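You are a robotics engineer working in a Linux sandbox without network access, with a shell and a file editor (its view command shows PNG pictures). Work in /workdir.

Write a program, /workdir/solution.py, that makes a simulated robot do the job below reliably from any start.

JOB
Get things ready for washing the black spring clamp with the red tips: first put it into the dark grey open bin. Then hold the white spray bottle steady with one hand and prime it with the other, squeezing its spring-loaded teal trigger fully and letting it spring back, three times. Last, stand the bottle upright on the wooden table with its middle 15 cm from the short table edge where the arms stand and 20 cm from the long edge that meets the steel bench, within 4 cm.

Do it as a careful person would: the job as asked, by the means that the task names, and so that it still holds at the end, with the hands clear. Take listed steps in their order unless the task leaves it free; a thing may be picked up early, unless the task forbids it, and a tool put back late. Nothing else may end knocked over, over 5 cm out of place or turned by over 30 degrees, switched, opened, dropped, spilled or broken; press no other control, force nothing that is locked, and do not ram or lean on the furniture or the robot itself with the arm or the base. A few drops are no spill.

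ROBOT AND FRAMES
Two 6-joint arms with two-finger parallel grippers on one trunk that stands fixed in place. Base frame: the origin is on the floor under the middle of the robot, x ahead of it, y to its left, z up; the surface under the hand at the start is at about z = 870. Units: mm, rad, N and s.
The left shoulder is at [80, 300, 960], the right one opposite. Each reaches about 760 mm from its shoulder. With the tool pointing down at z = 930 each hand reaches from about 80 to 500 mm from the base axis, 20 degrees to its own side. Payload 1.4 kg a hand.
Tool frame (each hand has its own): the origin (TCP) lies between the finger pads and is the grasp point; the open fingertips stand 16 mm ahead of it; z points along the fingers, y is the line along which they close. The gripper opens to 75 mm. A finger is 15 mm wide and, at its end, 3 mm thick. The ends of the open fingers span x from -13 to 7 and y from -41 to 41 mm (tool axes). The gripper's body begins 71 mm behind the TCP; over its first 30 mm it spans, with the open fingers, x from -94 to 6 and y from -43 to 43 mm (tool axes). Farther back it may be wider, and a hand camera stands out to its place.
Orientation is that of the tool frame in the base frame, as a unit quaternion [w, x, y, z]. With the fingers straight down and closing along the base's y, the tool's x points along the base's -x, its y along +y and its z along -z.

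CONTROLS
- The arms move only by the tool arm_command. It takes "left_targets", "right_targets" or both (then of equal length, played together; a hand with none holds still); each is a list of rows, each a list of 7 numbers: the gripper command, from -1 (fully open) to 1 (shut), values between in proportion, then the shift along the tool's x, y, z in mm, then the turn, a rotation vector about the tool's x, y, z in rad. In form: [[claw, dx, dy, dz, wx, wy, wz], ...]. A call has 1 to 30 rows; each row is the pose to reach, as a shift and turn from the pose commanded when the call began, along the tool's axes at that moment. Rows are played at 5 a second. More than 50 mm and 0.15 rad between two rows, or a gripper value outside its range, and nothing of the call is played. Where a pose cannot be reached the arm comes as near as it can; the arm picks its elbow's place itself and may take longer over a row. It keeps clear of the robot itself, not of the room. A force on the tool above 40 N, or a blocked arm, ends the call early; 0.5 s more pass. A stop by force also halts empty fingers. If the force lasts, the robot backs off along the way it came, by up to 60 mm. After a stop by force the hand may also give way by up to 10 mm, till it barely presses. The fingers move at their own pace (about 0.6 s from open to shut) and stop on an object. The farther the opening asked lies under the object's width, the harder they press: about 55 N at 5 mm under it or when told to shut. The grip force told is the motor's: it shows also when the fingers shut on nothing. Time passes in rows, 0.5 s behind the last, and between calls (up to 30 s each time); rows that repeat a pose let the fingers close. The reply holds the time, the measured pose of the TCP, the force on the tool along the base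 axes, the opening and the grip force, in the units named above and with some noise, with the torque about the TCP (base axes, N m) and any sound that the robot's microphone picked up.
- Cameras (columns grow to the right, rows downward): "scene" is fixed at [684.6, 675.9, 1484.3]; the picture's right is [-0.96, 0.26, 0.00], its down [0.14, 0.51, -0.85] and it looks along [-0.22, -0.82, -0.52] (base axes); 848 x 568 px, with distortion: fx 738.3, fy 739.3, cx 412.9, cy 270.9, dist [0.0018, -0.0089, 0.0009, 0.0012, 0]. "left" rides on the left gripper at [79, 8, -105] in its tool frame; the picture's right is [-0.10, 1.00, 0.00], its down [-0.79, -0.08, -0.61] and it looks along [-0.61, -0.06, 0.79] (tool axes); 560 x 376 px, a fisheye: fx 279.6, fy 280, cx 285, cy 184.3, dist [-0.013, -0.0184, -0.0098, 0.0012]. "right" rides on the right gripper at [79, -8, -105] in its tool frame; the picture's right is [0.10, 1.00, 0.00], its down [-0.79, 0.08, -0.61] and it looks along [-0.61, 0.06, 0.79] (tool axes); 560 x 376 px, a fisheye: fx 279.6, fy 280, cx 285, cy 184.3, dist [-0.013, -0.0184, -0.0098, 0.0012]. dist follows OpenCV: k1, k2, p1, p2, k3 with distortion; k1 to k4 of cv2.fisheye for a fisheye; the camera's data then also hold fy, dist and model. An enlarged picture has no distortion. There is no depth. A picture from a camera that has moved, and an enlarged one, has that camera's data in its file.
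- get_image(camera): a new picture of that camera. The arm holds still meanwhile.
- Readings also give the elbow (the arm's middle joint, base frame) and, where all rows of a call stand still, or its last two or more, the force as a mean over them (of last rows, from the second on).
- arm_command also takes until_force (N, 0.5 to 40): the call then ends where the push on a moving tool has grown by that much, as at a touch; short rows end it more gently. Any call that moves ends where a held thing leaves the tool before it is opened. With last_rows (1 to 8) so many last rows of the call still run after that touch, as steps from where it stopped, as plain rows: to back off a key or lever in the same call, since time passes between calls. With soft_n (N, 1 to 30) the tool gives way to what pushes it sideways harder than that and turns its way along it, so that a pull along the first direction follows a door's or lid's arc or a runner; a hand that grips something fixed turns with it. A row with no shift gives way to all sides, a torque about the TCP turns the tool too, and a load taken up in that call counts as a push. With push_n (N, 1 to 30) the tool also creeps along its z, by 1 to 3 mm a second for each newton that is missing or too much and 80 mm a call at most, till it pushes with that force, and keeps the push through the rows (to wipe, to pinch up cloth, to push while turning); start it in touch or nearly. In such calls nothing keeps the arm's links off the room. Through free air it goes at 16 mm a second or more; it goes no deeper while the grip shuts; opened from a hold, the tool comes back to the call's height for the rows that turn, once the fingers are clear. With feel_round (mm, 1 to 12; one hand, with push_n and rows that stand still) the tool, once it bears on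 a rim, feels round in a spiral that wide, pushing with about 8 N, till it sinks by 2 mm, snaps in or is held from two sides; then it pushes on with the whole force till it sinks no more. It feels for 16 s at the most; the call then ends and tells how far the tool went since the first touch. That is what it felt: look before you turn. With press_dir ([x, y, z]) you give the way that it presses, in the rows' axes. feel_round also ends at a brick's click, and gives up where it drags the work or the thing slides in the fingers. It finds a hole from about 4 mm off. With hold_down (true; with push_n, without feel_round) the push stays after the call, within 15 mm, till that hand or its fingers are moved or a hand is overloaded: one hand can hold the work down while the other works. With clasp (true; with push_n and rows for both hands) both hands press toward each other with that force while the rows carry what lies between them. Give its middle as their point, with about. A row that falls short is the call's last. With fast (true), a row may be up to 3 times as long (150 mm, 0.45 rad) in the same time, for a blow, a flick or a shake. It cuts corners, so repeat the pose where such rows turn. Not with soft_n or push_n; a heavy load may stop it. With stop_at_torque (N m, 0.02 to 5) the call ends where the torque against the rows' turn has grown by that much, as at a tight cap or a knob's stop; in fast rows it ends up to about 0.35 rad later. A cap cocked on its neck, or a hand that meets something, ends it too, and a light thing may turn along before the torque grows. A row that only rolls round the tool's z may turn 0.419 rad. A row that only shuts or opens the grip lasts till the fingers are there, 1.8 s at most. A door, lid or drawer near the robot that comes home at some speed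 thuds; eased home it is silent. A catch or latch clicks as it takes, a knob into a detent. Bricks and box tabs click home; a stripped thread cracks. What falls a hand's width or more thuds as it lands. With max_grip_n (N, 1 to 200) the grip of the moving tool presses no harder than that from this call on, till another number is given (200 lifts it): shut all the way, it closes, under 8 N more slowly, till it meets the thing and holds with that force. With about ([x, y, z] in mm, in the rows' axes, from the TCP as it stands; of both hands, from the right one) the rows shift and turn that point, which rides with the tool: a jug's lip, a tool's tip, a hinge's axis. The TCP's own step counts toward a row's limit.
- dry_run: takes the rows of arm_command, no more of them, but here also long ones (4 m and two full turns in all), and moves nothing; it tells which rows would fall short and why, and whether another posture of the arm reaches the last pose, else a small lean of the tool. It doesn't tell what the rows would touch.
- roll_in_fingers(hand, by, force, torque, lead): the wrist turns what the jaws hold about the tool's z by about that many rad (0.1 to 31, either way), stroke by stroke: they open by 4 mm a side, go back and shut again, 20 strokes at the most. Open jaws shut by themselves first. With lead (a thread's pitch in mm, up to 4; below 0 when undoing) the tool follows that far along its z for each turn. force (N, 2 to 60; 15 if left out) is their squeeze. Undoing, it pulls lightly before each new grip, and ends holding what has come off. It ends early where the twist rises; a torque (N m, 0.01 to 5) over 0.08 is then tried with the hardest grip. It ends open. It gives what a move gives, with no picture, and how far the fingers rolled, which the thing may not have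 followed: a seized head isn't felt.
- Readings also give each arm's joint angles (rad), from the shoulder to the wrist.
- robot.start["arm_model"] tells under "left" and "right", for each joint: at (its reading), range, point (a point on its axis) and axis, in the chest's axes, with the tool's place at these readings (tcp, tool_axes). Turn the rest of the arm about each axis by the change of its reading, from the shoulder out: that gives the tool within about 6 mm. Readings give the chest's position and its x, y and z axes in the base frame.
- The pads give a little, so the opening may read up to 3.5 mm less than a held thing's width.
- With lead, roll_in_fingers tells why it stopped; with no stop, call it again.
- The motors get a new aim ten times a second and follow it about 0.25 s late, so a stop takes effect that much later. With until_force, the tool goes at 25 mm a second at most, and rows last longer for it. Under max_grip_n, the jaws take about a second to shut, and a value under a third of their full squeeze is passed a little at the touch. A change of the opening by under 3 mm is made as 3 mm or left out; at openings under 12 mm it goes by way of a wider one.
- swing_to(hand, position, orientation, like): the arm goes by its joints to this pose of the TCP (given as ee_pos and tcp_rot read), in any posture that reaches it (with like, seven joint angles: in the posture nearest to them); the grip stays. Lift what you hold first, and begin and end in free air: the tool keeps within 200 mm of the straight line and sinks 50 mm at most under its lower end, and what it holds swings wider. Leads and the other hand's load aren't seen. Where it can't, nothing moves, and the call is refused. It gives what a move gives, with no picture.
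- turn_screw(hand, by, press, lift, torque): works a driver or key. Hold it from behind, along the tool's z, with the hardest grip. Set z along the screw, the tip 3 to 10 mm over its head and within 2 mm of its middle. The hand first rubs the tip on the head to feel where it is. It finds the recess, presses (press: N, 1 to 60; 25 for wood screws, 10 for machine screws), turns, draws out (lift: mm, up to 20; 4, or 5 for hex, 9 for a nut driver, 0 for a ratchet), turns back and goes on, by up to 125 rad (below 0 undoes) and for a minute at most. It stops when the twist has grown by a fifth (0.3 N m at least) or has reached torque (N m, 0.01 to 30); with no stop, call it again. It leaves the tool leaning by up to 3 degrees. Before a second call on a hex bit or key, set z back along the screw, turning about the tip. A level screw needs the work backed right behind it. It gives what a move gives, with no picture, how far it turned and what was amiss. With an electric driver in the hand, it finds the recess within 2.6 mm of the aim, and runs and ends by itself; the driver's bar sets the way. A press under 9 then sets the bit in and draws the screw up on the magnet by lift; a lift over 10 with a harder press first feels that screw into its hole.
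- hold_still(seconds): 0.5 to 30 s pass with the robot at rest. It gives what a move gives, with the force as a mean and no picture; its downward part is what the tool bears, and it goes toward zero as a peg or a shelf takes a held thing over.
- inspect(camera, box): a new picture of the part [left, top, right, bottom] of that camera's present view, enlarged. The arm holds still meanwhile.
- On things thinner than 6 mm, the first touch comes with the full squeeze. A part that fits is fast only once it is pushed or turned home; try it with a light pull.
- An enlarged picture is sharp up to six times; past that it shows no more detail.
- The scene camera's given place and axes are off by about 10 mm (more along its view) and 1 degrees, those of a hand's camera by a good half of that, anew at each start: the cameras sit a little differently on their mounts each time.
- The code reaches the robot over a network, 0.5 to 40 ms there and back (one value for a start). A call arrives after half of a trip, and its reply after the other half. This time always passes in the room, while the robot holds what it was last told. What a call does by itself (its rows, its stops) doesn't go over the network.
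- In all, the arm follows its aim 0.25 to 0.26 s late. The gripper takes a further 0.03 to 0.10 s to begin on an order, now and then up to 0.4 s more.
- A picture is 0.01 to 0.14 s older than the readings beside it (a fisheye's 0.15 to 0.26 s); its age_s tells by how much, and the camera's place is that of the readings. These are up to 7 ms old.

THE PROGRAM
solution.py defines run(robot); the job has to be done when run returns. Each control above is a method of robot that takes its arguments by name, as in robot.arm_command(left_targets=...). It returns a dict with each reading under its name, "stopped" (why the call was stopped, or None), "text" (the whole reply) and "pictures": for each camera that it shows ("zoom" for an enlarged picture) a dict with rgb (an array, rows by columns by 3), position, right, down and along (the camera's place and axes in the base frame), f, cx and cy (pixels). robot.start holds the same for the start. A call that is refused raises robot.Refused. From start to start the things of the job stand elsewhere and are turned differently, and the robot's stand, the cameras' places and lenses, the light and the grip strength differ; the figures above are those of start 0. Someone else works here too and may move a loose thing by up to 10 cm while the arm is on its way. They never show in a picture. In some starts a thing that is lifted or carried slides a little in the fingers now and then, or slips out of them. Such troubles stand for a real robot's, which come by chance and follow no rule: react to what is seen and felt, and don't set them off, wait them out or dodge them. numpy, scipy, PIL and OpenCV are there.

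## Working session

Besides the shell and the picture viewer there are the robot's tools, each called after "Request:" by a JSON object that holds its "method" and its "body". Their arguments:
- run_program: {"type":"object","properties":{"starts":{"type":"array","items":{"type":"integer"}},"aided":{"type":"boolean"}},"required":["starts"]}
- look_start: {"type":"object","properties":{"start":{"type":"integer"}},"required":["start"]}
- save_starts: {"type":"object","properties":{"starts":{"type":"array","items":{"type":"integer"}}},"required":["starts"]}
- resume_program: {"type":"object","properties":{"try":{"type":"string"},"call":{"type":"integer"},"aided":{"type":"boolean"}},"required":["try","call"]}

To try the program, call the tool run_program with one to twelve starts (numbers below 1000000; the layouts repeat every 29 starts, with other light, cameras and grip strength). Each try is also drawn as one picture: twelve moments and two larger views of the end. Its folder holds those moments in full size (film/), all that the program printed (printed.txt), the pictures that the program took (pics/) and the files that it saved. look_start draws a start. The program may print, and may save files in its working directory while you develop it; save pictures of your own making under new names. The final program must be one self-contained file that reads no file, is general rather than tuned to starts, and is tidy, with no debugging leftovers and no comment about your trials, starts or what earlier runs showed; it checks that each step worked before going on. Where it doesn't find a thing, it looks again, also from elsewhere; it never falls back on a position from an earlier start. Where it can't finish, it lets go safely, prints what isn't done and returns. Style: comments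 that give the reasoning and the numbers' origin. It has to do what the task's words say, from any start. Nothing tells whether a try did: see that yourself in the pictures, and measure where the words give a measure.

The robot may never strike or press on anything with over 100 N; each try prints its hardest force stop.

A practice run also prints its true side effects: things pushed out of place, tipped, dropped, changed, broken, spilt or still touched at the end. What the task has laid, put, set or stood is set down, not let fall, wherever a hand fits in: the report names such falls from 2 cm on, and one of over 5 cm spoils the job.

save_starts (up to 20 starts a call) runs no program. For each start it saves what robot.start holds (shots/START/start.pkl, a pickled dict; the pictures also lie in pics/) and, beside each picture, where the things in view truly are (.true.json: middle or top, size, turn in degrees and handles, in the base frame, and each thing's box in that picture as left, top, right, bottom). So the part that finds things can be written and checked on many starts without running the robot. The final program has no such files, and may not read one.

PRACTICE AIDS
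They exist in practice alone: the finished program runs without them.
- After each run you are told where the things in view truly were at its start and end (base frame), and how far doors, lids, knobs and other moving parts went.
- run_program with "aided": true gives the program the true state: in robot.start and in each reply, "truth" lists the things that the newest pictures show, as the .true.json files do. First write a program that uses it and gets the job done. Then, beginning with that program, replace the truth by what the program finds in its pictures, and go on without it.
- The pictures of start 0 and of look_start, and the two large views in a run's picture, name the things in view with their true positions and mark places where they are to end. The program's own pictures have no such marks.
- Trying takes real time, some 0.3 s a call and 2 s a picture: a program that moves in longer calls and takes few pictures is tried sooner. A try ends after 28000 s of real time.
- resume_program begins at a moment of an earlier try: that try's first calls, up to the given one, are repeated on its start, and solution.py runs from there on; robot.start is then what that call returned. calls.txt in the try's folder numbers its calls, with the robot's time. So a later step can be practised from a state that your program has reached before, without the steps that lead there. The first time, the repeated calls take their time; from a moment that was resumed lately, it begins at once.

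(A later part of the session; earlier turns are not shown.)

```bash
cd /workdir; ls dev dev/src runs; wc -l dev/src/*
```

```text
dev:
cal.py
fitfinger.py
fitshape.py
handviews.py
lib.py
mont.py
proto.py
src
t_hand.py
t_scene.py
u.py

dev/src:
00_head.py
10_kin.py
20_shapes.py
25_models.py
27_hand.py
30_view.py
35_world.py
37_mount.py
40_arm.py
45_room.py
exp_motion.py

runs:
003_start0
004_start0
005_start12
005_start29
005_start4
005_start9
006_start4
007_start4
007_start7
008_start10
008_start25
008_start9
009_start10
009_start9
010_start10
010_start3
   13 dev/src/00_head.py
  145 dev/src/10_kin.py
   97 dev/src/20_shapes.py
   47 dev/src/25_models.py
   41 dev/src/27_hand.py
  108 dev/src/30_view.py
  270 dev/src/35_world.py
   27 dev/src/37_mount.py
   96 dev/src/40_arm.py
   68 dev/src/45_room.py
   37 dev/src/exp_motion.py
  949 total
```

```bash
cd /workdir; cat dev/src/00_head.py dev/src/10_kin.py dev/src/20_shapes.py
```

```text
import cv2
import numpy as np
from scipy.ndimage import distance_transform_edt
from scipy.spatial import ConvexHull
from scipy.spatial.transform import Rotation

UP = np.array([0.0, 0.0, 1.0])
TABLE_Z = 870.0  # the job gives the height of the work surface


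class Failed(Exception):
    """A step did not work and trying again has not helped."""


# ---------------------------------------------------------------- poses
# A pose is a 4x4 matrix; functions marked "batch" take any leading dimensions.

def pose(rotation, position):
    """Batch: poses from rotation matrices and positions."""
    rotation, position = np.asarray(rotation, float), np.asarray(position, float)
    out = np.zeros(np.broadcast_shapes(rotation.shape[:-2], position.shape[:-1]) + (4, 4))
    out[..., :3, :3], out[..., :3, 3], out[..., 3, 3] = rotation, position, 1.0
    return out


def turn(axis, angle):
    """Batch: rotation matrices about x, y or z (axis 0, 1, 2)."""
    angle = np.asarray(angle, float)
    i, j = (axis + 1) % 3, (axis + 2) % 3
    out = np.zeros(angle.shape + (3, 3))
    out[..., axis, axis] = 1.0
    out[..., i, i] = out[..., j, j] = np.cos(angle)
    out[..., j, i], out[..., i, j] = np.sin(angle), -np.sin(angle)
    return out


def shift(x=0.0, y=0.0, z=0.0):
    return pose(np.eye(3), [x, y, z])


def on_table(x, y, yaw):
    """Pose of a thing that stands on the table."""
    return pose(turn(2, yaw), [x, y, TABLE_Z])


def inverse(T):
    back = np.swapaxes(T[..., :3, :3], -1, -2)
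    return pose(back, -(back @ T[..., :3, 3:])[..., 0])


def apply(T, points):
    """Batch in T: points (n, 3) given in the frame T, expressed in its parent."""
    points = np.asarray(points, float)
    if points.ndim == 1:
        return T[..., :3, :3] @ points + T[..., :3, 3]
    return points @ np.swapaxes(T[..., :3, :3], -1, -2) + T[..., None, :3, 3]


def rotvec(R):
    return Rotation.from_matrix(R).as_rotvec()


def from_rotvec(v):
    return Rotation.from_rotvec(v).as_matrix()


def yaw_of(T):
    return np.arctan2(T[1, 0], T[0, 0])


def wrap(angle, period=2 * np.pi):
    return (angle + period / 2) % period - period / 2


def gap(A, B):
    """Distance (mm) and angle (rad) between two poses."""
    return (np.linalg.norm(A[:3, 3] - B[:3, 3]), np.linalg.norm(rotvec(A[:3, :3].T @ B[:3, :3])))


def blend(A, B, share):
    """Poses part of the way from A to B, on a straight line."""
    share = np.asarray(share, float)[..., None]
    R = A[:3, :3] @ from_rotvec(share * rotvec(A[:3, :3].T @ B[:3, :3]))
    return pose(R, A[:3, 3] + share * (B[:3, 3] - A[:3, 3]))


def aimed(heading, dip, roll=0.0):
    """Batch: tool orientation whose fingers point along a compass heading, dipped below the
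    horizontal. With roll 0 the jaws close horizontally and the camera hangs underneath."""
    return turn(2, heading) @ turn(1, np.pi / 2 + np.asarray(dip, float)) @ turn(2, roll)


# ---------------------------------------------------------------- arm kinematics
# Link lengths: robot.start["arm_model"] turned back to zero readings. The arm is a turntable, three
# parallel pitch joints, and a yaw and a roll joint whose axes meet in the wrist point.
UPPER_ARM = 264.0
FOREARM = np.hypot(60.0, 245.0)
FOREARM_KINK = np.arctan2(60.0, 245.0)  # elbow reading at which the arm is straight
WRIST_LINK = 74.0
WRIST_IN_TOOL = np.array([-44.0, 0.0, -166.3])
SHOULDER_AHEAD = 20.0


class Kinematics:
    """Closed-form kinematics. Joints: turntable, shoulder, elbow, pitch, yaw, roll, each counted
    positive about the base's +z, +y, +y, +y, +x, +z when the arm points straight up."""

    def __init__(self, start, side):
        model = start["arm_model"][side]
        self.root = np.array(model["point"][0]) * [1, 1, 0] + start["chest position"]
        mirror = np.sign(model["axis"][0][2])
        self.sign = np.array([mirror, 1, 1, 1, mirror, mirror])
        ends = np.array([self.from_readings(r) for r in np.array(model["range"]).T])
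        self.low, self.high = ends.min(0), ends.max(0)
        self.low[2] = FOREARM_KINK

    def from_readings(self, readings):
        return (np.asarray(readings)[[0, 1, 3, 4, 5, 6]] - [0, 0, 0, 0, np.pi / 2, 0]) * self.sign

    def links(self, q):
        """Batch: frames of the upper arm, forearm, wrist link and tool."""
        plane = turn(2, q[..., 0])
        shoulder = self.root + SHOULDER_AHEAD * plane[..., 0]
        upper = plane @ turn(1, q[..., 1])
        elbow = shoulder + UPPER_ARM * upper[..., 2]
        fore = upper @ turn(1, q[..., 2] - FOREARM_KINK)
        pitch = elbow + FOREARM * fore[..., 2]
        link = fore @ turn(1, q[..., 3] + FOREARM_KINK)
        wrist = pitch + WRIST_LINK * link[..., 2]
        tool = link @ turn(0, q[..., 4]) @ turn(2, q[..., 5])
        return (pose(upper, shoulder), pose(fore, elbow), pose(link, wrist),
                pose(tool, wrist - tool @ WRIST_IN_TOOL))

    def forward(self, q):
        return self.links(np.asarray(q, float))[3]

    def solve(self, T):
        """Batch: elbow-up joints for tool poses, and the room left (mm) to full stretch or to the
        nearest joint stop, where one degree counts as 2 mm. Negative room: out of reach."""
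        R = T[..., :3, :3]
        w = apply(T, WRIST_IN_TOOL) - self.root
        base = np.arctan2(w[..., 1], w[..., 0])
        M = turn(2, -base) @ R
        pitch = np.arctan2(M[..., 0, 2], M[..., 2, 2])
        pitch = np.where(pitch < -1.0, pitch + 2 * np.pi, pitch)
        yaw = -np.arcsin(np.clip(M[..., 1, 2], -1, 1))
        roll = np.arctan2(M[..., 1, 0], M[..., 1, 1])
        r = np.hypot(w[..., 0], w[..., 1]) - SHOULDER_AHEAD - WRIST_LINK * np.sin(pitch)
        h = w[..., 2] - WRIST_LINK * np.cos(pitch)
        span = np.hypot(r, h)
        bend = np.arccos(np.clip((span ** 2 - UPPER_ARM ** 2 - FOREARM ** 2) / (2 * UPPER_ARM * FOREARM), -1, 1))
        lift = np.arctan2(r, h) - np.arctan2(FOREARM * np.sin(bend), UPPER_ARM + FOREARM * np.cos(bend))
        elbow = bend + FOREARM_KINK
        q = np.stack([base, lift, elbow, pitch - lift - elbow, yaw, roll], -1)
        stops = np.minimum(q - self.low, self.high - q)
        stops[..., 2] = self.high[2] - elbow
        return q, np.minimum(UPPER_ARM + FOREARM - span, 2 * np.degrees(stops.min(-1)))


# ---------------------------------------------------------------- shapes

class Shape:
    """A union of convex parts, each given as (colour, corner points)."""

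    def __init__(self, parts):
        self.colours = np.array([colour for colour, _ in parts])
        self.corners = [np.asarray(points, float) for _, points in parts]
        planes, edges, owners = [], [], []
        for index, points in enumerate(self.corners):
            hull = ConvexHull(points)
            faces = hull.equations
            planes.append(np.unique(faces.round(5), axis=0))
            for i, (triangle, neighbours) in enumerate(zip(hull.simplices, hull.neighbors)):
                for k, j in enumerate(neighbours):
                    if i < j and faces[i, :3] @ faces[j, :3] < 0.99999:
                        edges.append(np.r_[points[np.delete(triangle, k)].ravel(), faces[i], faces[j]])
                        owners.append(index)
        self.first = np.cumsum([0] + [len(p) for p in planes[:-1]])
        self.planes, self.edges, self.owners = np.vstack(planes), np.array(edges), np.array(owners)
        points = np.vstack(self.corners)
        self.middle = (points.min(0) + points.max(0)) / 2
        self.radius = np.linalg.norm(points - self.middle, axis=1).max()

    def outline(self, T, eye, spacing):
        """Points on each part's silhouette as seen from eye, their outward normals and colours."""
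        e = apply(inverse(T), eye)
        rim = (self.edges[:, 6:10] @ np.r_[e, 1] > 0) != (self.edges[:, 10:] @ np.r_[e, 1] > 0)
        edges = self.edges[rim]
        a, b = edges[:, :3], edges[:, 3:6]
        normals = np.cross(b - a, (a - e) / np.linalg.norm(a - e, axis=1, keepdims=True))
        lengths = np.linalg.norm(normals, axis=1) + 1e-9
        normals *= (np.sign(np.sum(normals * (edges[:, 6:9] + edges[:, 10:13]), 1)) / lengths)[:, None]
        ends = np.cumsum(lengths)
        at = np.arange(spacing / 2, lengths.sum(), spacing)
        i = np.searchsorted(ends, at)
        points = b[i] - (b - a)[i] * ((ends[i] - at) / lengths[i])[:, None]
        return apply(T, points), normals[i] @ T[:3, :3].T, self.colours[self.owners[rim][i]]

    def cast(self, T, eye, points):
        """First hit of the rays from eye through points: range (1 at the point, inf for a miss), colour."""
        back = inverse(T)
        e = apply(back, eye)
        slope = (apply(back, points) - e) @ self.planes[:, :3].T
        slope[slope == 0] = 1e-12
        t = -(self.planes @ np.r_[e, 1]) / slope
        enter = np.maximum.reduceat(np.where(slope < 0, t, -np.inf), self.first, axis=1)
        leave = np.minimum.reduceat(np.where(slope > 0, t, np.inf), self.first, axis=1)
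        hits = np.where((enter < leave) & (enter > 0), enter, np.inf)
        return hits.min(1), self.colours[hits.argmin(1)]

    def cloud(self, spacing):
        """Points along the edges, one to a cell of the given size."""
        a, b = self.edges[:, :3], self.edges[:, 3:6]
        points = np.vstack([a] + [np.linspace(p, q, int(2 * np.linalg.norm(q - p) / spacing) + 2) for p, q in zip(a, b)])
        return points[np.unique(np.floor(points / spacing), axis=0, return_index=True)[1]]

    def distance(self, T, points, cap):
        """Lower bound of the signed distance from points (..., 3) to the shape, at most cap."""
        out = np.full(points.shape[:-1], float(cap))
        near = np.sum((points - apply(T, self.middle)) ** 2, -1) < (self.radius + cap) ** 2
        if near.any():
            heights = apply(inverse(T), points[near]) @ self.planes[:, :3].T + self.planes[:, 3]
            out[near] = np.minimum(np.maximum.reduceat(heights, self.first, axis=1).min(1), cap)
        return out


def box(xs, ys, zs):
    return np.array([(x, y, z) for x in xs for y in ys for z in zs], float)


def plate(outline_xy, zs):
    return np.array([(x, y, z) for x, y in outline_xy for z in zs], float)


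def slab(outline_xz, half_width):
    return np.array([(x, y, z) for x, z in outline_xz for y in (-half_width, half_width)], float)


def loft(rings, sides=16):
    """Rounded sections (z, half length, half width, superellipse exponent)."""
    angle = (np.arange(sides) + 0.5) * 2 * np.pi / sides
    c, s = np.cos(angle), np.sin(angle)
    return np.vstack([np.c_[a * np.sign(c) * abs(c) ** (2 / n), b * np.sign(s) * abs(s) ** (2 / n),
                            np.full(sides, z)] for z, a, b, n in rings])


def cylinder(radius, z0, z1):
    return loft([(z0, radius, radius, 2), (z1, radius, radius, 2)])


def open_box(colour, a, b, height, wall):
    walls = [box((s * a, s * (a - wall)), (-b, b), (0, height)) for s in (-1, 1)]
    walls += [box((-a, a), (s * b, s * (b - wall)), (0, height)) for s in (-1, 1)]
    return Shape([(colour, points) for points in walls + [box((-a, a), (-b, b), (0, wall))]])
```

```bash
cd /workdir; cat dev/src/25_models.py dev/src/27_hand.py dev/src/30_view.py
```

```text
# The things' measures (mm) are taken from enlarged pictures. Each has its origin on the table.
BIN_HALF, BIN_HEIGHT, BIN_WALL = (74.6, 69.7), 79.0, 3.0
BIN = open_box("dark", *BIN_HALF, BIN_HEIGHT, BIN_WALL)
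TUB = open_box("red", 34.7, 44.6, 49.0, 2.5)
BLOCK = Shape([("dark", slab([(-45, 0), (44.6, 0), (38.6, 35), (11, 59), (-20, 54.5)], 24.2))])

# The clamp's y runs from the handles through the pivot (origin) to the red tips.
CLAMP = Shape([(colour, plate([(s * x, y) for x, y in outline], zs)) for s in (-1, 1) for colour, outline, zs in (
    ("dark", ((34, -58.8), (25, -61.5), (0, -4), (0, 1), (12, 1)), (0.3, 16.5)),
    ("dark", ((12, 1), (0, 1), (2, 4), (11.3, 28), (20, 26.2)), (0.3, 16.5)),
    ("dark", ((20, 26.2), (11.3, 28), (6, 44), (5, 54), (12.4, 51)), (0.3, 16.5)),
    ("red", ((0.7, 44), (6.8, 44), (7.7, 60.4), (0.7, 60.4)), (0.3, 17)))])

# The bottle's z is the neck's axis and its x points the way it sprays.
COLLAR_RADIUS, TRIGGER_FRONT, HEAD_HALF_WIDTH = 16.3, 47.0, 11.2
BOTTLE = Shape([
    ("white", loft([(0, 47.3, 26, 2.6), (7, 52.6, 29.7, 2.6), (90, 52.6, 29.7, 2.6), (110, 50.9, 27.7, 2.6),
                    (125, 43.5, 26.4, 2.3), (180, 15.1, 15.1, 2)], 24)),
    ("white", cylinder(13.9, 178, 209)),
    ("teal", cylinder(COLLAR_RADIUS, 208.5, 227)),
    ("teal", cylinder(12, 226, 240)),
    ("white", slab([(-30, 237), (12, 240), (44.3, 250), (44.3, 267), (40, 270.7), (-22.5, 267), (-31, 260)], HEAD_HALF_WIDTH)),
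    ("white", slab([(-39.2, 230), (-34, 227), (-17, 237), (-22, 262), (-31.5, 259)], HEAD_HALF_WIDTH)),
    ("teal", box((44.5, 57.7), (-7.4, 7.4), (253, 268))),
    ("teal", slab([(32, 246), (39, 248), (TRIGGER_FRONT, 221), (39.6, 223)], 6.3)),
    ("teal", slab([(TRIGGER_FRONT, 221), (39.6, 223), (38.9, 201.7), (43.4, 201.7)], 6.3))])

# The corner of the table top that the goal is measured from: x away from the short edge, y away
# from the edge at the steel bench. Only those two edges belong to the real outline.
TABLE = Shape([("wood", box((0, 3000), (0, 1000), (-18, 0)))])


def table_edges(T, eye):
    """Like Shape.outline for the table's two edges, as far as no boards lie along them."""
    e = apply(inverse(T), eye)
    points, normals = [], []
    for along, out, length in (((1, 0, 0), (0, -1, 0), 380), ((0, 1, 0), (-1, 0, 0), 800)):
        # From outside, the board's wooden side shows and its lower edge is the outline.
        line = np.arange(5, length, 10)[:, None] * along - UP * (18 if e @ out > 0 else 0)
        across = np.cross(along, line[0] - e)
        across *= np.sign(across @ out if e[2] > 0 else 1) / np.linalg.norm(across)
        points.append(line)
        normals.append(np.tile(across, (len(line), 1)))
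    points = np.vstack(points)
    return apply(T, points), np.vstack(normals) @ T[:3, :3].T, np.full(len(points), "wood")



# ---------------------------------------------------------------- the robot's own shape
# Tool frame; from the job's figures and from pictures of the hand.
FULL_OPENING = 75.0
# Sections of one finger: z, the edge on the camera's side (x), the slanting edge (x), and the inner
# and outer face (y beyond half the opening).
FINGER = np.array([(16, 4.2, 2, 0, 3.2), (13, 4.4, -3.2, 0, 4.2), (4, 5, -13.2, 0, 5.4), (-6, 5.7, -22.8, 0.6, 6.2),
                   (-20, 6.6, -35, 1.5, 9.2), (-32, 7.4, -46.5, 2.4, 13.6), (-44, 8.2, -62, 3.2, 17.4),
                   (-54, 8.9, -84, 3.9, 20.8), (-62, 9, -94, 4.5, 23.3), (-72, 9, -94, 4.5, 24.5)])


def finger_parts(width, cuts, blade=None):
    """Both fingers, cut at the given sections into convex parts. blade: thickness of the slanting edge."""
    def section(row, side):
        z, near, far, inner, outer = row
        back = outer if blade is None else inner + blade
        return [(x, side * (width / 2 + y), z) for x, y in ((near, inner), (near, outer), (far, inner), (far, back))]

    return [np.vstack([section(row, side) for row in FINGER[a:b + 1]])
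            for side in (-1, 1) for a, b in zip(cuts, cuts[1:])]


PALM = [box((-94, 8), (-43, 43), (-96, -66)), box((-94, -70), (-16, 16), (-122, -96)),
        cylinder(30, -195, -94) + [-44, 0, 0]]
# The camera is a cube of about 22 mm that stands on edge at the end of a stalk.
CAMERA = [box((-20, 80), (-9, 9), (-123, -108)),
          box(*[(-12, 12), (-17, 17), (-12, 12)]) @ turn(1, -0.66).T + [86, 0, -115]]


def hand_shape(width, margin, with_camera=True):
    """The hand as convex parts, grown by a margin (mm)."""
    parts = finger_parts(width, (0, 3, 6, 9)) + PALM + (CAMERA if with_camera else [])
    grow = box(*[(-margin, margin)] * 3)
    return Shape([("robot", (points[:, None] + grow).reshape(-1, 3)) for points in parts])


# Upper arm, forearm and wrist link in the frames of Kinematics.links, with about 10 mm to spare.
LINKS = (Shape([("robot", box((-50, 50), (-50, 50), (-70, UPPER_ARM + 50)))]),
         Shape([("robot", box((-95, 50), (-55, 55), (-45, 110))), ("robot", box((-70, 42), (-45, 45), (110, FOREARM + 40)))]),
         Shape([("robot", box((-104, 42), (-45, 45), (-85, 45)))]))

# ---------------------------------------------------------------- pictures

def ramp(value, zero, one):
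    return np.clip((value - zero) / (one - zero), 0, 1).astype(np.float32)


def camera_pose(picture):
    """The camera's pose as the robot tells it: x right, y down, z along the view."""
    axes = np.column_stack([picture["right"], picture["down"], picture["along"]])
    return pose(Rotation.from_matrix(axes).as_matrix(), picture["position"])


def lookup(image, pixels):
    """Bilinear samples of an image at pixels (n, m, 2); 0 outside."""
    pixels = np.clip(pixels, -9, 9999).astype(np.float32)
    return cv2.remap(image, pixels[..., 0], pixels[..., 1], cv2.INTER_LINEAR)


class View:
    """A picture from a camera that rides on a body whose pose is being estimated."""

    def __init__(self, picture, carrier, mount):
        self.picture, self.carrier, self.mount = picture, carrier, mount
        self.rgb = cv2.GaussianBlur(picture["rgb"].astype(np.float32), (0, 0), 0.7)
        self.f = picture["f"]
        self.maps = self.colour_maps()

    @property
    def camera(self):
        return self.carrier.T @ self.mount

    @property
    def eye(self):
        return self.camera[:3, 3]

    def project(self, points, camera=None):
        """Pixels of base-frame points, and whether they lie within the picture."""
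        camera = self.camera if camera is None else camera
        p = self.picture
        x, y, z = np.moveaxis((points - camera[:3, 3]) @ camera[:3, :3], -1, 0)
        if p.get("model") == "fisheye":
            r = np.hypot(x, y) + 1e-9
            angle = np.arctan2(r, z)
            valid = angle < 1.0  # the lens's image circle
            scale = angle * np.polyval([*p["dist"][::-1], 1], angle ** 2) / r
            x, y = x * scale, y * scale
        else:
            valid = z > 1
            x, y = x / np.maximum(z, 1), y / np.maximum(z, 1)
            if p.get("dist") is not None:
                k1, k2, p1, p2, k3 = p["dist"]
                r2 = np.minimum(x * x + y * y, 1.5)
                scale = 1 + r2 * (k1 + r2 * (k2 + r2 * k3))
                x, y = (x * scale + 2 * p1 * x * y + p2 * (r2 + 2 * x * x),
                        y * scale + p1 * (r2 + 2 * y * y) + 2 * p2 * x * y)
        u, v = p["f"] * x + p["cx"], p.get("fy", p["f"]) * y + p["cy"]
        rows, columns = self.rgb.shape[:2]
        return np.stack([u, v], -1), valid & (u > 1) & (v > 1) & (u < columns - 2) & (v < rows - 2)

    def colour_maps(self):
        """How much each pixel looks like each colour, 0 to 1. Light and colour cast vary, so darkness
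        and paleness are judged against the table top in the same picture."""
        r, g, b = np.moveaxis(self.rgb, -1, 0)
        warmth, redness = (r - b) / (r + b + 10), (r - g) / (r + g + 10)
        grid = box(np.arange(480, 900, 8), np.arange(-400, 500, 8), [TABLE_Z])
        pixels, seen = self.project(grid)
        rows, columns = pixels[seen, 1].astype(int), pixels[seen, 0].astype(int)
        woody = ((warmth > 0.1) & (redness > 0) & (redness < 0.24) & (r > 60))[rows, columns]
        wood = np.array([180.0, 145.0, 105.0])
        if woody.sum() > 30:
            wood = np.median(self.rgb[rows[woody], columns[woody]], axis=0)
        bright = g / wood[1]
        tan = (r / wood[0] - 0.6 * b / wood[2]) / 0.4  # 1 on the table, 0.6 in its shadows, 0.2 on grey
        pale = (r / wood[0] - b / wood[2]) / (r / wood[0] + b / wood[2] + 0.05)  # 0 on the table
        red = ramp(redness, 0.25, 0.42)
        teal = ramp(-redness, 0.06, 0.22) * ramp(abs(g - b) / (g + b + 10), 0.25, 0.15)
        return {"red": red, "teal": teal,
                "dark": ramp(tan, 0.52, 0.26) * ramp(bright, 0.75, 0.55) * (1 - red) * (1 - teal),
                "white": ramp(pale, -0.07, -0.15) * ramp(bright, 0.5, 0.7) * (1 - teal),
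                "wood": ramp(pale, -0.16, -0.09) * ramp(bright, 0.4, 0.6) * (1 - red)}

    def read(self, colours, pixels):
        """Each row of pixels (n, m, 2), looked up in the map of its own colour."""
        out = np.zeros(pixels.shape[:2], np.float32)
        for colour in set(colours):
            out[colours == colour] = lookup(self.maps[colour], pixels[colours == colour])
        return out

    def edges(self, points, normals, colours, reach):
        """Look up to reach pixels either way along each normal for the place where the colour ends.
        Gives the offset (mm), the step's height (0: none found) and the size of a pixel (mm)."""
        pixel = np.linalg.norm(points - self.eye, axis=1) / self.f
        steps = np.arange(-reach - 3, reach + 4)
        pixels, seen = self.project(points[:, None] + (pixel[:, None] * steps)[..., None] * normals[:, None])
        profile = self.read(colours, pixels)
        n = 2 * reach + 1
        drop = sum(profile[:, k:k + n] - profile[:, 6 - k:6 - k + n] for k in range(3)) / 3
        drop *= seen[:, :n] & seen[:, 6:]
        best = np.argmax(drop * (1 - 0.4 * (steps[3:-3] / (reach + 1)) ** 2), axis=1)
        row = np.arange(len(points))
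        # The colour maps' thresholds would bias the place: take the middle of the raw change instead.
        change = np.linalg.norm(np.diff(lookup(self.rgb, pixels), axis=1), axis=2) ** 2
        window = best[:, None] + np.arange(1, 5)
        weight = change[row[:, None], window] + 1e-6
        place = np.sum(weight * (steps[window] + 0.5), 1) / weight.sum(1)
        return place * pixel, np.where(drop[row, best] > 0.3, drop[row, best], 0), pixel
```

```bash
cd /workdir; cat dev/src/35_world.py
```

```text
# ---------------------------------------------------------------- what stands where

def spread(mm, degrees):
    """Covariance of a pose from its sigmas along and about the base's x, y, z."""
    return np.diag(np.r_[np.broadcast_to(mm, 3), np.radians(np.broadcast_to(degrees, 3))] ** 2)


STANDING = spread((30, 30, 0.2), (0.1, 0.1, 15))


class Body:
    def __init__(self, T, shape=None):
        self.T, self.shape = T, shape


class World:
    """Poses of the things, the scene camera and the hands, with their joint covariance.

    No camera's pose is told well enough to work by (the hands' are several degrees off), but the things'
    shapes are known and they stand on a level table. So each picture is used to fit the camera and the
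    things to each other: the models' outlines are pulled onto the colour edges, as in a Kalman filter."""

    def __init__(self):
        self.bodies, self.cov = {}, np.zeros((0, 0))
        self.screens = []  # (shape, body) of the robot's parts, which hide things

    def __getitem__(self, name):
        return self.bodies[name].T

    def __contains__(self, name):
        return name in self.bodies

    def slot(self, name):
        return 6 * list(self.bodies).index(name) + np.arange(6)

    def forget(self, name):
        if name in self:
            keep = np.setdiff1d(np.arange(len(self.cov)), self.slot(name))
            self.cov = self.cov[np.ix_(keep, keep)]
            del self.bodies[name]

    def put(self, name, body, cov):
        self.forget(name)
        self.bodies[name] = body
        self.cov = np.pad(self.cov, (0, 6))
        self.cov[-6:, -6:] = cov

    def loosen(self, name, cov):
        self.cov[np.ix_(self.slot(name), self.slot(name))] += cov

    def things(self):
        return [name for name, body in self.bodies.items() if body.shape is not None]

    def snapshot(self):
        return {name: (body, body.T) for name, body in self.bodies.items()}, self.cov.copy()

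    def restore(self, snapshot):
        self.bodies, self.cov = {name: body for name, (body, _) in snapshot[0].items()}, snapshot[1].copy()
        for body, T in snapshot[0].values():
            body.T = T

    def first_hit(self, eye, points, solids):
        """Range and colour of what the rays meet first. Any ray through the robot is unreadable."""
        depth, colour = np.full(len(points), np.inf), np.full(len(points), "", "U5")
        rays = points - eye
        rays /= np.linalg.norm(rays, axis=1, keepdims=True)
        for shape, T in solids:
            near = np.flatnonzero(np.linalg.norm(np.cross(rays, apply(T, shape.middle) - eye), axis=1) < shape.radius)
            if len(near):
                d, c = shape.cast(T, eye, points[near])
                d[np.isfinite(d) & (c == "robot")] = 0
                closer = d < depth[near]
                depth[near[closer]], colour[near[closer]] = d[closer], c[closer]
        return depth, colour

    def solids(self, without=()):
        things = [(self.bodies[n].shape, self[n]) for n in self.things() if n not in without and n != "table"]
        return things + [(shape, body.T) for shape, body in self.screens]

    def contour(self, view, name):
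        """The part of a thing's outline that should show as a colour edge in this view."""
        body, eye = self.bodies[name], view.eye
        if name == "table":
            points, normals, colours = table_edges(body.T, eye)
        else:
            pixel = np.linalg.norm(apply(body.T, body.shape.middle) - eye) / view.f
            points, normals, colours = body.shape.outline(body.T, eye, np.clip(2 * pixel, 2.0, 5.0))
        seen = view.project(points)[1]
        points, normals, colours = points[seen], normals[seen], colours[seen]
        solids = self.solids()
        outside = self.first_hit(eye, points + 2.5 * normals, solids)[1]
        depth, inside = self.first_hit(eye, points - 0.5 * normals, solids)
        if name == "table":
            keep = (depth > 1) & (outside == "")
        else:
            own = body.shape.cast(body.T, eye, points - 0.5 * normals)[0]
            keep = (inside == colours) & (own <= depth) & (outside != colours) & (outside != "robot")
        return points[keep], normals[keep], colours[keep]

    def fit(self, view, names, reaches=(8, 6, 4, 3, 3)):
        """Update all poses from the named things' edges in one picture."""
        prior = np.linalg.inv(self.cov)
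        moved = np.zeros(len(prior))
        carrier = self.slot(next(n for n, b in self.bodies.items() if b is view.carrier))
        information = prior
        for reach in reaches:
            rows = []
            for name in names:
                points, normals, colours = self.contour(view, name)
                if len(points) < 6:
                    continue
                offset, height, pixel = view.edges(points, normals, colours, reach)
                J = np.zeros((len(points), len(prior)))
                for slot, T, sign in ((self.slot(name), self[name], 1), (carrier, view.carrier.T, -1)):
                    J[:, slot] = sign * np.c_[normals, np.cross(points - T[:3, 3], normals)]
                # Neighbouring samples share their errors: a thing counts as 30 samples at the most.
                sigma = np.hypot(0.6 * pixel, 3.0 if name == "table" else 0.5)
                weight = height / sigma ** 2 * min(0.5, 30 / len(points))
                rows.append(np.c_[offset, weight, np.maximum(sigma, 0.3 * reach * pixel), J])
            if not rows:
                break
            rows = np.vstack(rows)
            offset, weight, scale, J = rows[:, 0], rows[:, 1], rows[:, 2], rows[:, 3:]
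            step = np.zeros(len(prior))
            for widen in (2, 1, 1):
                w = weight / (1 + ((offset - J @ step) / (widen * scale)) ** 2) ** 1.5
                information = prior + J.T @ (w[:, None] * J)
                step = np.linalg.solve(information, J.T @ (w * offset) - prior @ moved)
            moved += step
            for body, change in zip(self.bodies.values(), step.reshape(-1, 6)):
                body.T = pose(from_rotvec(change[3:]) @ body.T[:3, :3], body.T[:3, 3] + change[:3])
        self.cov = np.linalg.inv(information)

    def align(self, view, names, degrees):
        """Turn a hand's camera, by up to so many degrees, till the outlines of the named things lie
        roughly on their colours. This brings them within the reach of fit."""
        parts = [self.contour(view, name) for name in names]
        parts = [[column[::1 + len(part[0]) // 50] for column in part] for part in parts if len(part[0]) > 10]
        if not parts:
            return
        points, normals, colours = (np.concatenate(column) for column in zip(*parts))
        pixel = np.linalg.norm(points - view.eye, axis=1, keepdims=True) / view.f
        maps = {colour: cv2.GaussianBlur(view.maps[colour], (0, 0), 2.0) for colour in set(colours)}
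        swings = np.radians(np.arange(-degrees, degrees + 0.1, 0.75))
        turns = box(swings, swings, np.radians(np.linspace(-degrees, degrees, 7)))
        camera, score = view.camera, -0.1 * np.sum(turns ** 2, 1) / np.radians(degrees) ** 2 * len(points) * 0.3
        for sign in (1, -1):
            local = apply(inverse(camera), points - sign * 4 * pixel * normals) @ from_rotvec(turns)
            pixels, seen = view.project(local, np.eye(4))
            for colour in maps:
                score += sign * np.sum((lookup(maps[colour], pixels[:, colours == colour]) - 0.5) * seen[:, colours == colour], 1)
        view.carrier.T = camera @ pose(from_rotvec(turns[score.argmax()]), (0, 0, 0)) @ inverse(view.mount)

    def support(self, view, name):
        """Share of a thing's visible outline that lies on a matching edge, and that outline's length in
        samples. The colours count alike, so that the small red or teal parts have their say."""
        points, normals, colours = self.contour(view, name)
        if len(points) < 6:
            return 0.0, len(points)
        offset, height, pixel = view.edges(points, normals, colours, 4)
        good = (height > 0) & (abs(offset) < np.maximum(1.5 * pixel, 6.0 if name == "table" else 2.0))
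        groups = [colours == colour for colour in set(colours)]
        return np.average([good[g].mean() for g in groups], weights=[min(g.sum(), 15) for g in groups]), len(points)

    def search(self, view, shape, key, period, area):
        """Likely poses of a shape standing in area (x0, x1, y0, y1), best first: a grid over place and
        turn, scored by the right colour just inside the outline and not just outside it. key is a point
        of the shape and its colour, to skip hopeless places; period is the turn that leaves it alike."""
        eye, found = view.eye, []
        rows, columns = view.rgb.shape[:2]
        # Where other things or the robot cover the picture, there is no evidence either way.
        covered = np.zeros((rows, columns), np.uint8)
        for other, T in self.solids():
            for corners in other.corners:
                pixels, seen = view.project(apply(T, corners))
                if seen.any() and np.all(abs(pixels) < 4000):
                    cv2.fillConvexPoly(covered, cv2.convexHull(pixels.astype(np.int32)), 1)
        free = 1 - cv2.dilate(covered, np.ones((3, 3), np.uint8)).astype(np.float32)
        pixel = np.linalg.norm(np.array([area[0], (area[2] + area[3]) / 2, TABLE_Z]) - eye) / view.f
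        maps = {c: cv2.GaussianBlur((view.maps[c] - 0.5) * free, (0, 0), 1.5 / pixel) for c in set(shape.colours)}
        tile, step = 120.0, 6.0
        offsets = box(*[np.arange(step / 2 - tile / 2, tile / 2, step)] * 2, [0])
        for centre in box(np.arange(area[0] + tile / 2, area[1] + tile / 2, tile),
                          np.arange(area[2] + tile / 2, area[3] + tile / 2, tile), [TABLE_Z]):
            for yaw in np.arange(0, period - 0.01, np.radians(9)):
                T = pose(turn(2, yaw), centre)
                pixels, seen = view.project(apply(T, key[0]) + offsets)
                likely = offsets[seen & (lookup(maps[key[1]], pixels[None])[0] > -0.2)]
                if not len(likely):
                    continue
                points, normals, colours = shape.outline(T, eye, shape.radius / 10)
                depth, outside = shape.cast(T, eye, points + 4 * normals)
                rim = np.isinf(depth) | (outside != colours)
                rim &= shape.cast(T, eye, points - 0.5 * normals)[1] == colours
                scores, weights = [], []
                for colour in set(colours[rim]):
                    X, N = points[rim & (colours == colour)], normals[rim & (colours == colour)]
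                    inner, outer = (lookup(maps[colour], view.project(likely[:, None] + X + d * N)[0]) for d in (-3.5, 4))
                    # A wrong colour inside refutes a pose; the same colour outside may be a neighbour.
                    scores.append(np.mean(inner + np.minimum(inner, 0) - outer, 1))
                    weights.append(min(len(X), 12))
                if scores:
                    score = np.average(scores, axis=0, weights=weights)
                    found.append((score.max(), pose(T[:3, :3], centre + likely[score.argmax()])))
        distinct = []
        for score, T in sorted(found, key=lambda pair: -pair[0]):
            if score > 0.15 and all(gap(T, U)[0] > 15 or abs(wrap(yaw_of(T) - yaw_of(U), period)) > 0.4 for U in distinct):
                distinct.append(T)
                if len(distinct) == 4:
                    break
        return distinct

    def crowded(self, name):
        """Whether a thing's pose puts it into another thing, which means that it was mistaken."""
        if name == "table":
            return False
        corners = np.vstack(self.bodies[name].shape.corners)
        core = apply(self[name], 0.7 * corners + 0.3 * corners.mean(0))
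        return any(Shape([("", np.vstack(self.bodies[other].shape.corners))]).distance(self[other], core, 5).min() < -4
                   for other in self.things() if other not in (name, "table") and {name, other} != {"clamp", "bin"})

    def adopt(self, view, name, shape, candidates, cov=STANDING):
        """Fit each candidate pose and keep the best, if its outline is really there."""
        self.forget(name)
        before, best, best_score = self.snapshot(), None, 0.0
        for T in candidates:
            self.put(name, Body(T, shape), cov)
            self.fit(view, [name], (8, 6, 6, 4, 3, 3))
            share, count = self.support(view, name)
            if share > 0.5 and count >= 20 and share * count ** 0.3 > best_score and not self.crowded(name):
                best, best_score = self.snapshot(), share * count ** 0.3
            self.restore(before)
        if best:
            self.restore(best)
        return best is not None

    def search_table(self, view):
        """Likely poses of the table's corner. The robot stands square to the table within a few degrees,
        so each edge is a drop in the share of wood along one base axis."""
        xs, ys = np.arange(300.0, 860, 4), np.arange(-640.0, 400, 4)
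        grid = box(xs, ys, [TABLE_Z])
        pixels, seen = view.project(grid)
        seen &= np.isinf(self.first_hit(view.eye, grid, self.solids())[0])
        wood = (lookup(view.maps["wood"], pixels.reshape(len(xs), len(ys), 2)) * seen.reshape(len(xs), -1))
        seen = seen.reshape(wood.shape)

        def edge(places, share, count):
            known = count > 8
            share = np.interp(places, places[known], share[known] / count[known]) if known.any() else share
            i = np.arange(5, len(places) - 30)
            rise = [share[k:k + 5].mean() + share[k:k + 30].mean() - 2 * share[k - 5:k].mean() for k in i]
            return places[i[np.argmax(rise)]] - 2

        x = edge(xs, wood[:, ys > -280].sum(1), seen[:, ys > -280].sum(1))
        strip = (xs > x + 20) & (xs < x + 340)
        y = edge(ys, wood[strip].sum(0), seen[strip].sum(0))
        return [on_table(x, y, 0.0)]


# How each thing is looked for: shape, a telltale point with its colour, and its turn of symmetry.
# In this order the big and plain things come first and explain what they hide of the others.
THINGS = {"bottle": (BOTTLE, ((0, 0, 216), "teal"), 2 * np.pi),
          "bin": (BIN, ((0, 0, 40), "dark"), np.pi),
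          "tub": (TUB, ((0, 0, 25), "red"), np.pi),
          "block1": (BLOCK, ((0, 0, 30), "dark"), 2 * np.pi),
          "block2": (BLOCK, ((0, 0, 30), "dark"), 2 * np.pi),
          "clamp": (CLAMP, ((0, 53, 14), "red"), 2 * np.pi)}
WORK_AREA = (440, 920, -480, 480)  # all that the arms can get near
```

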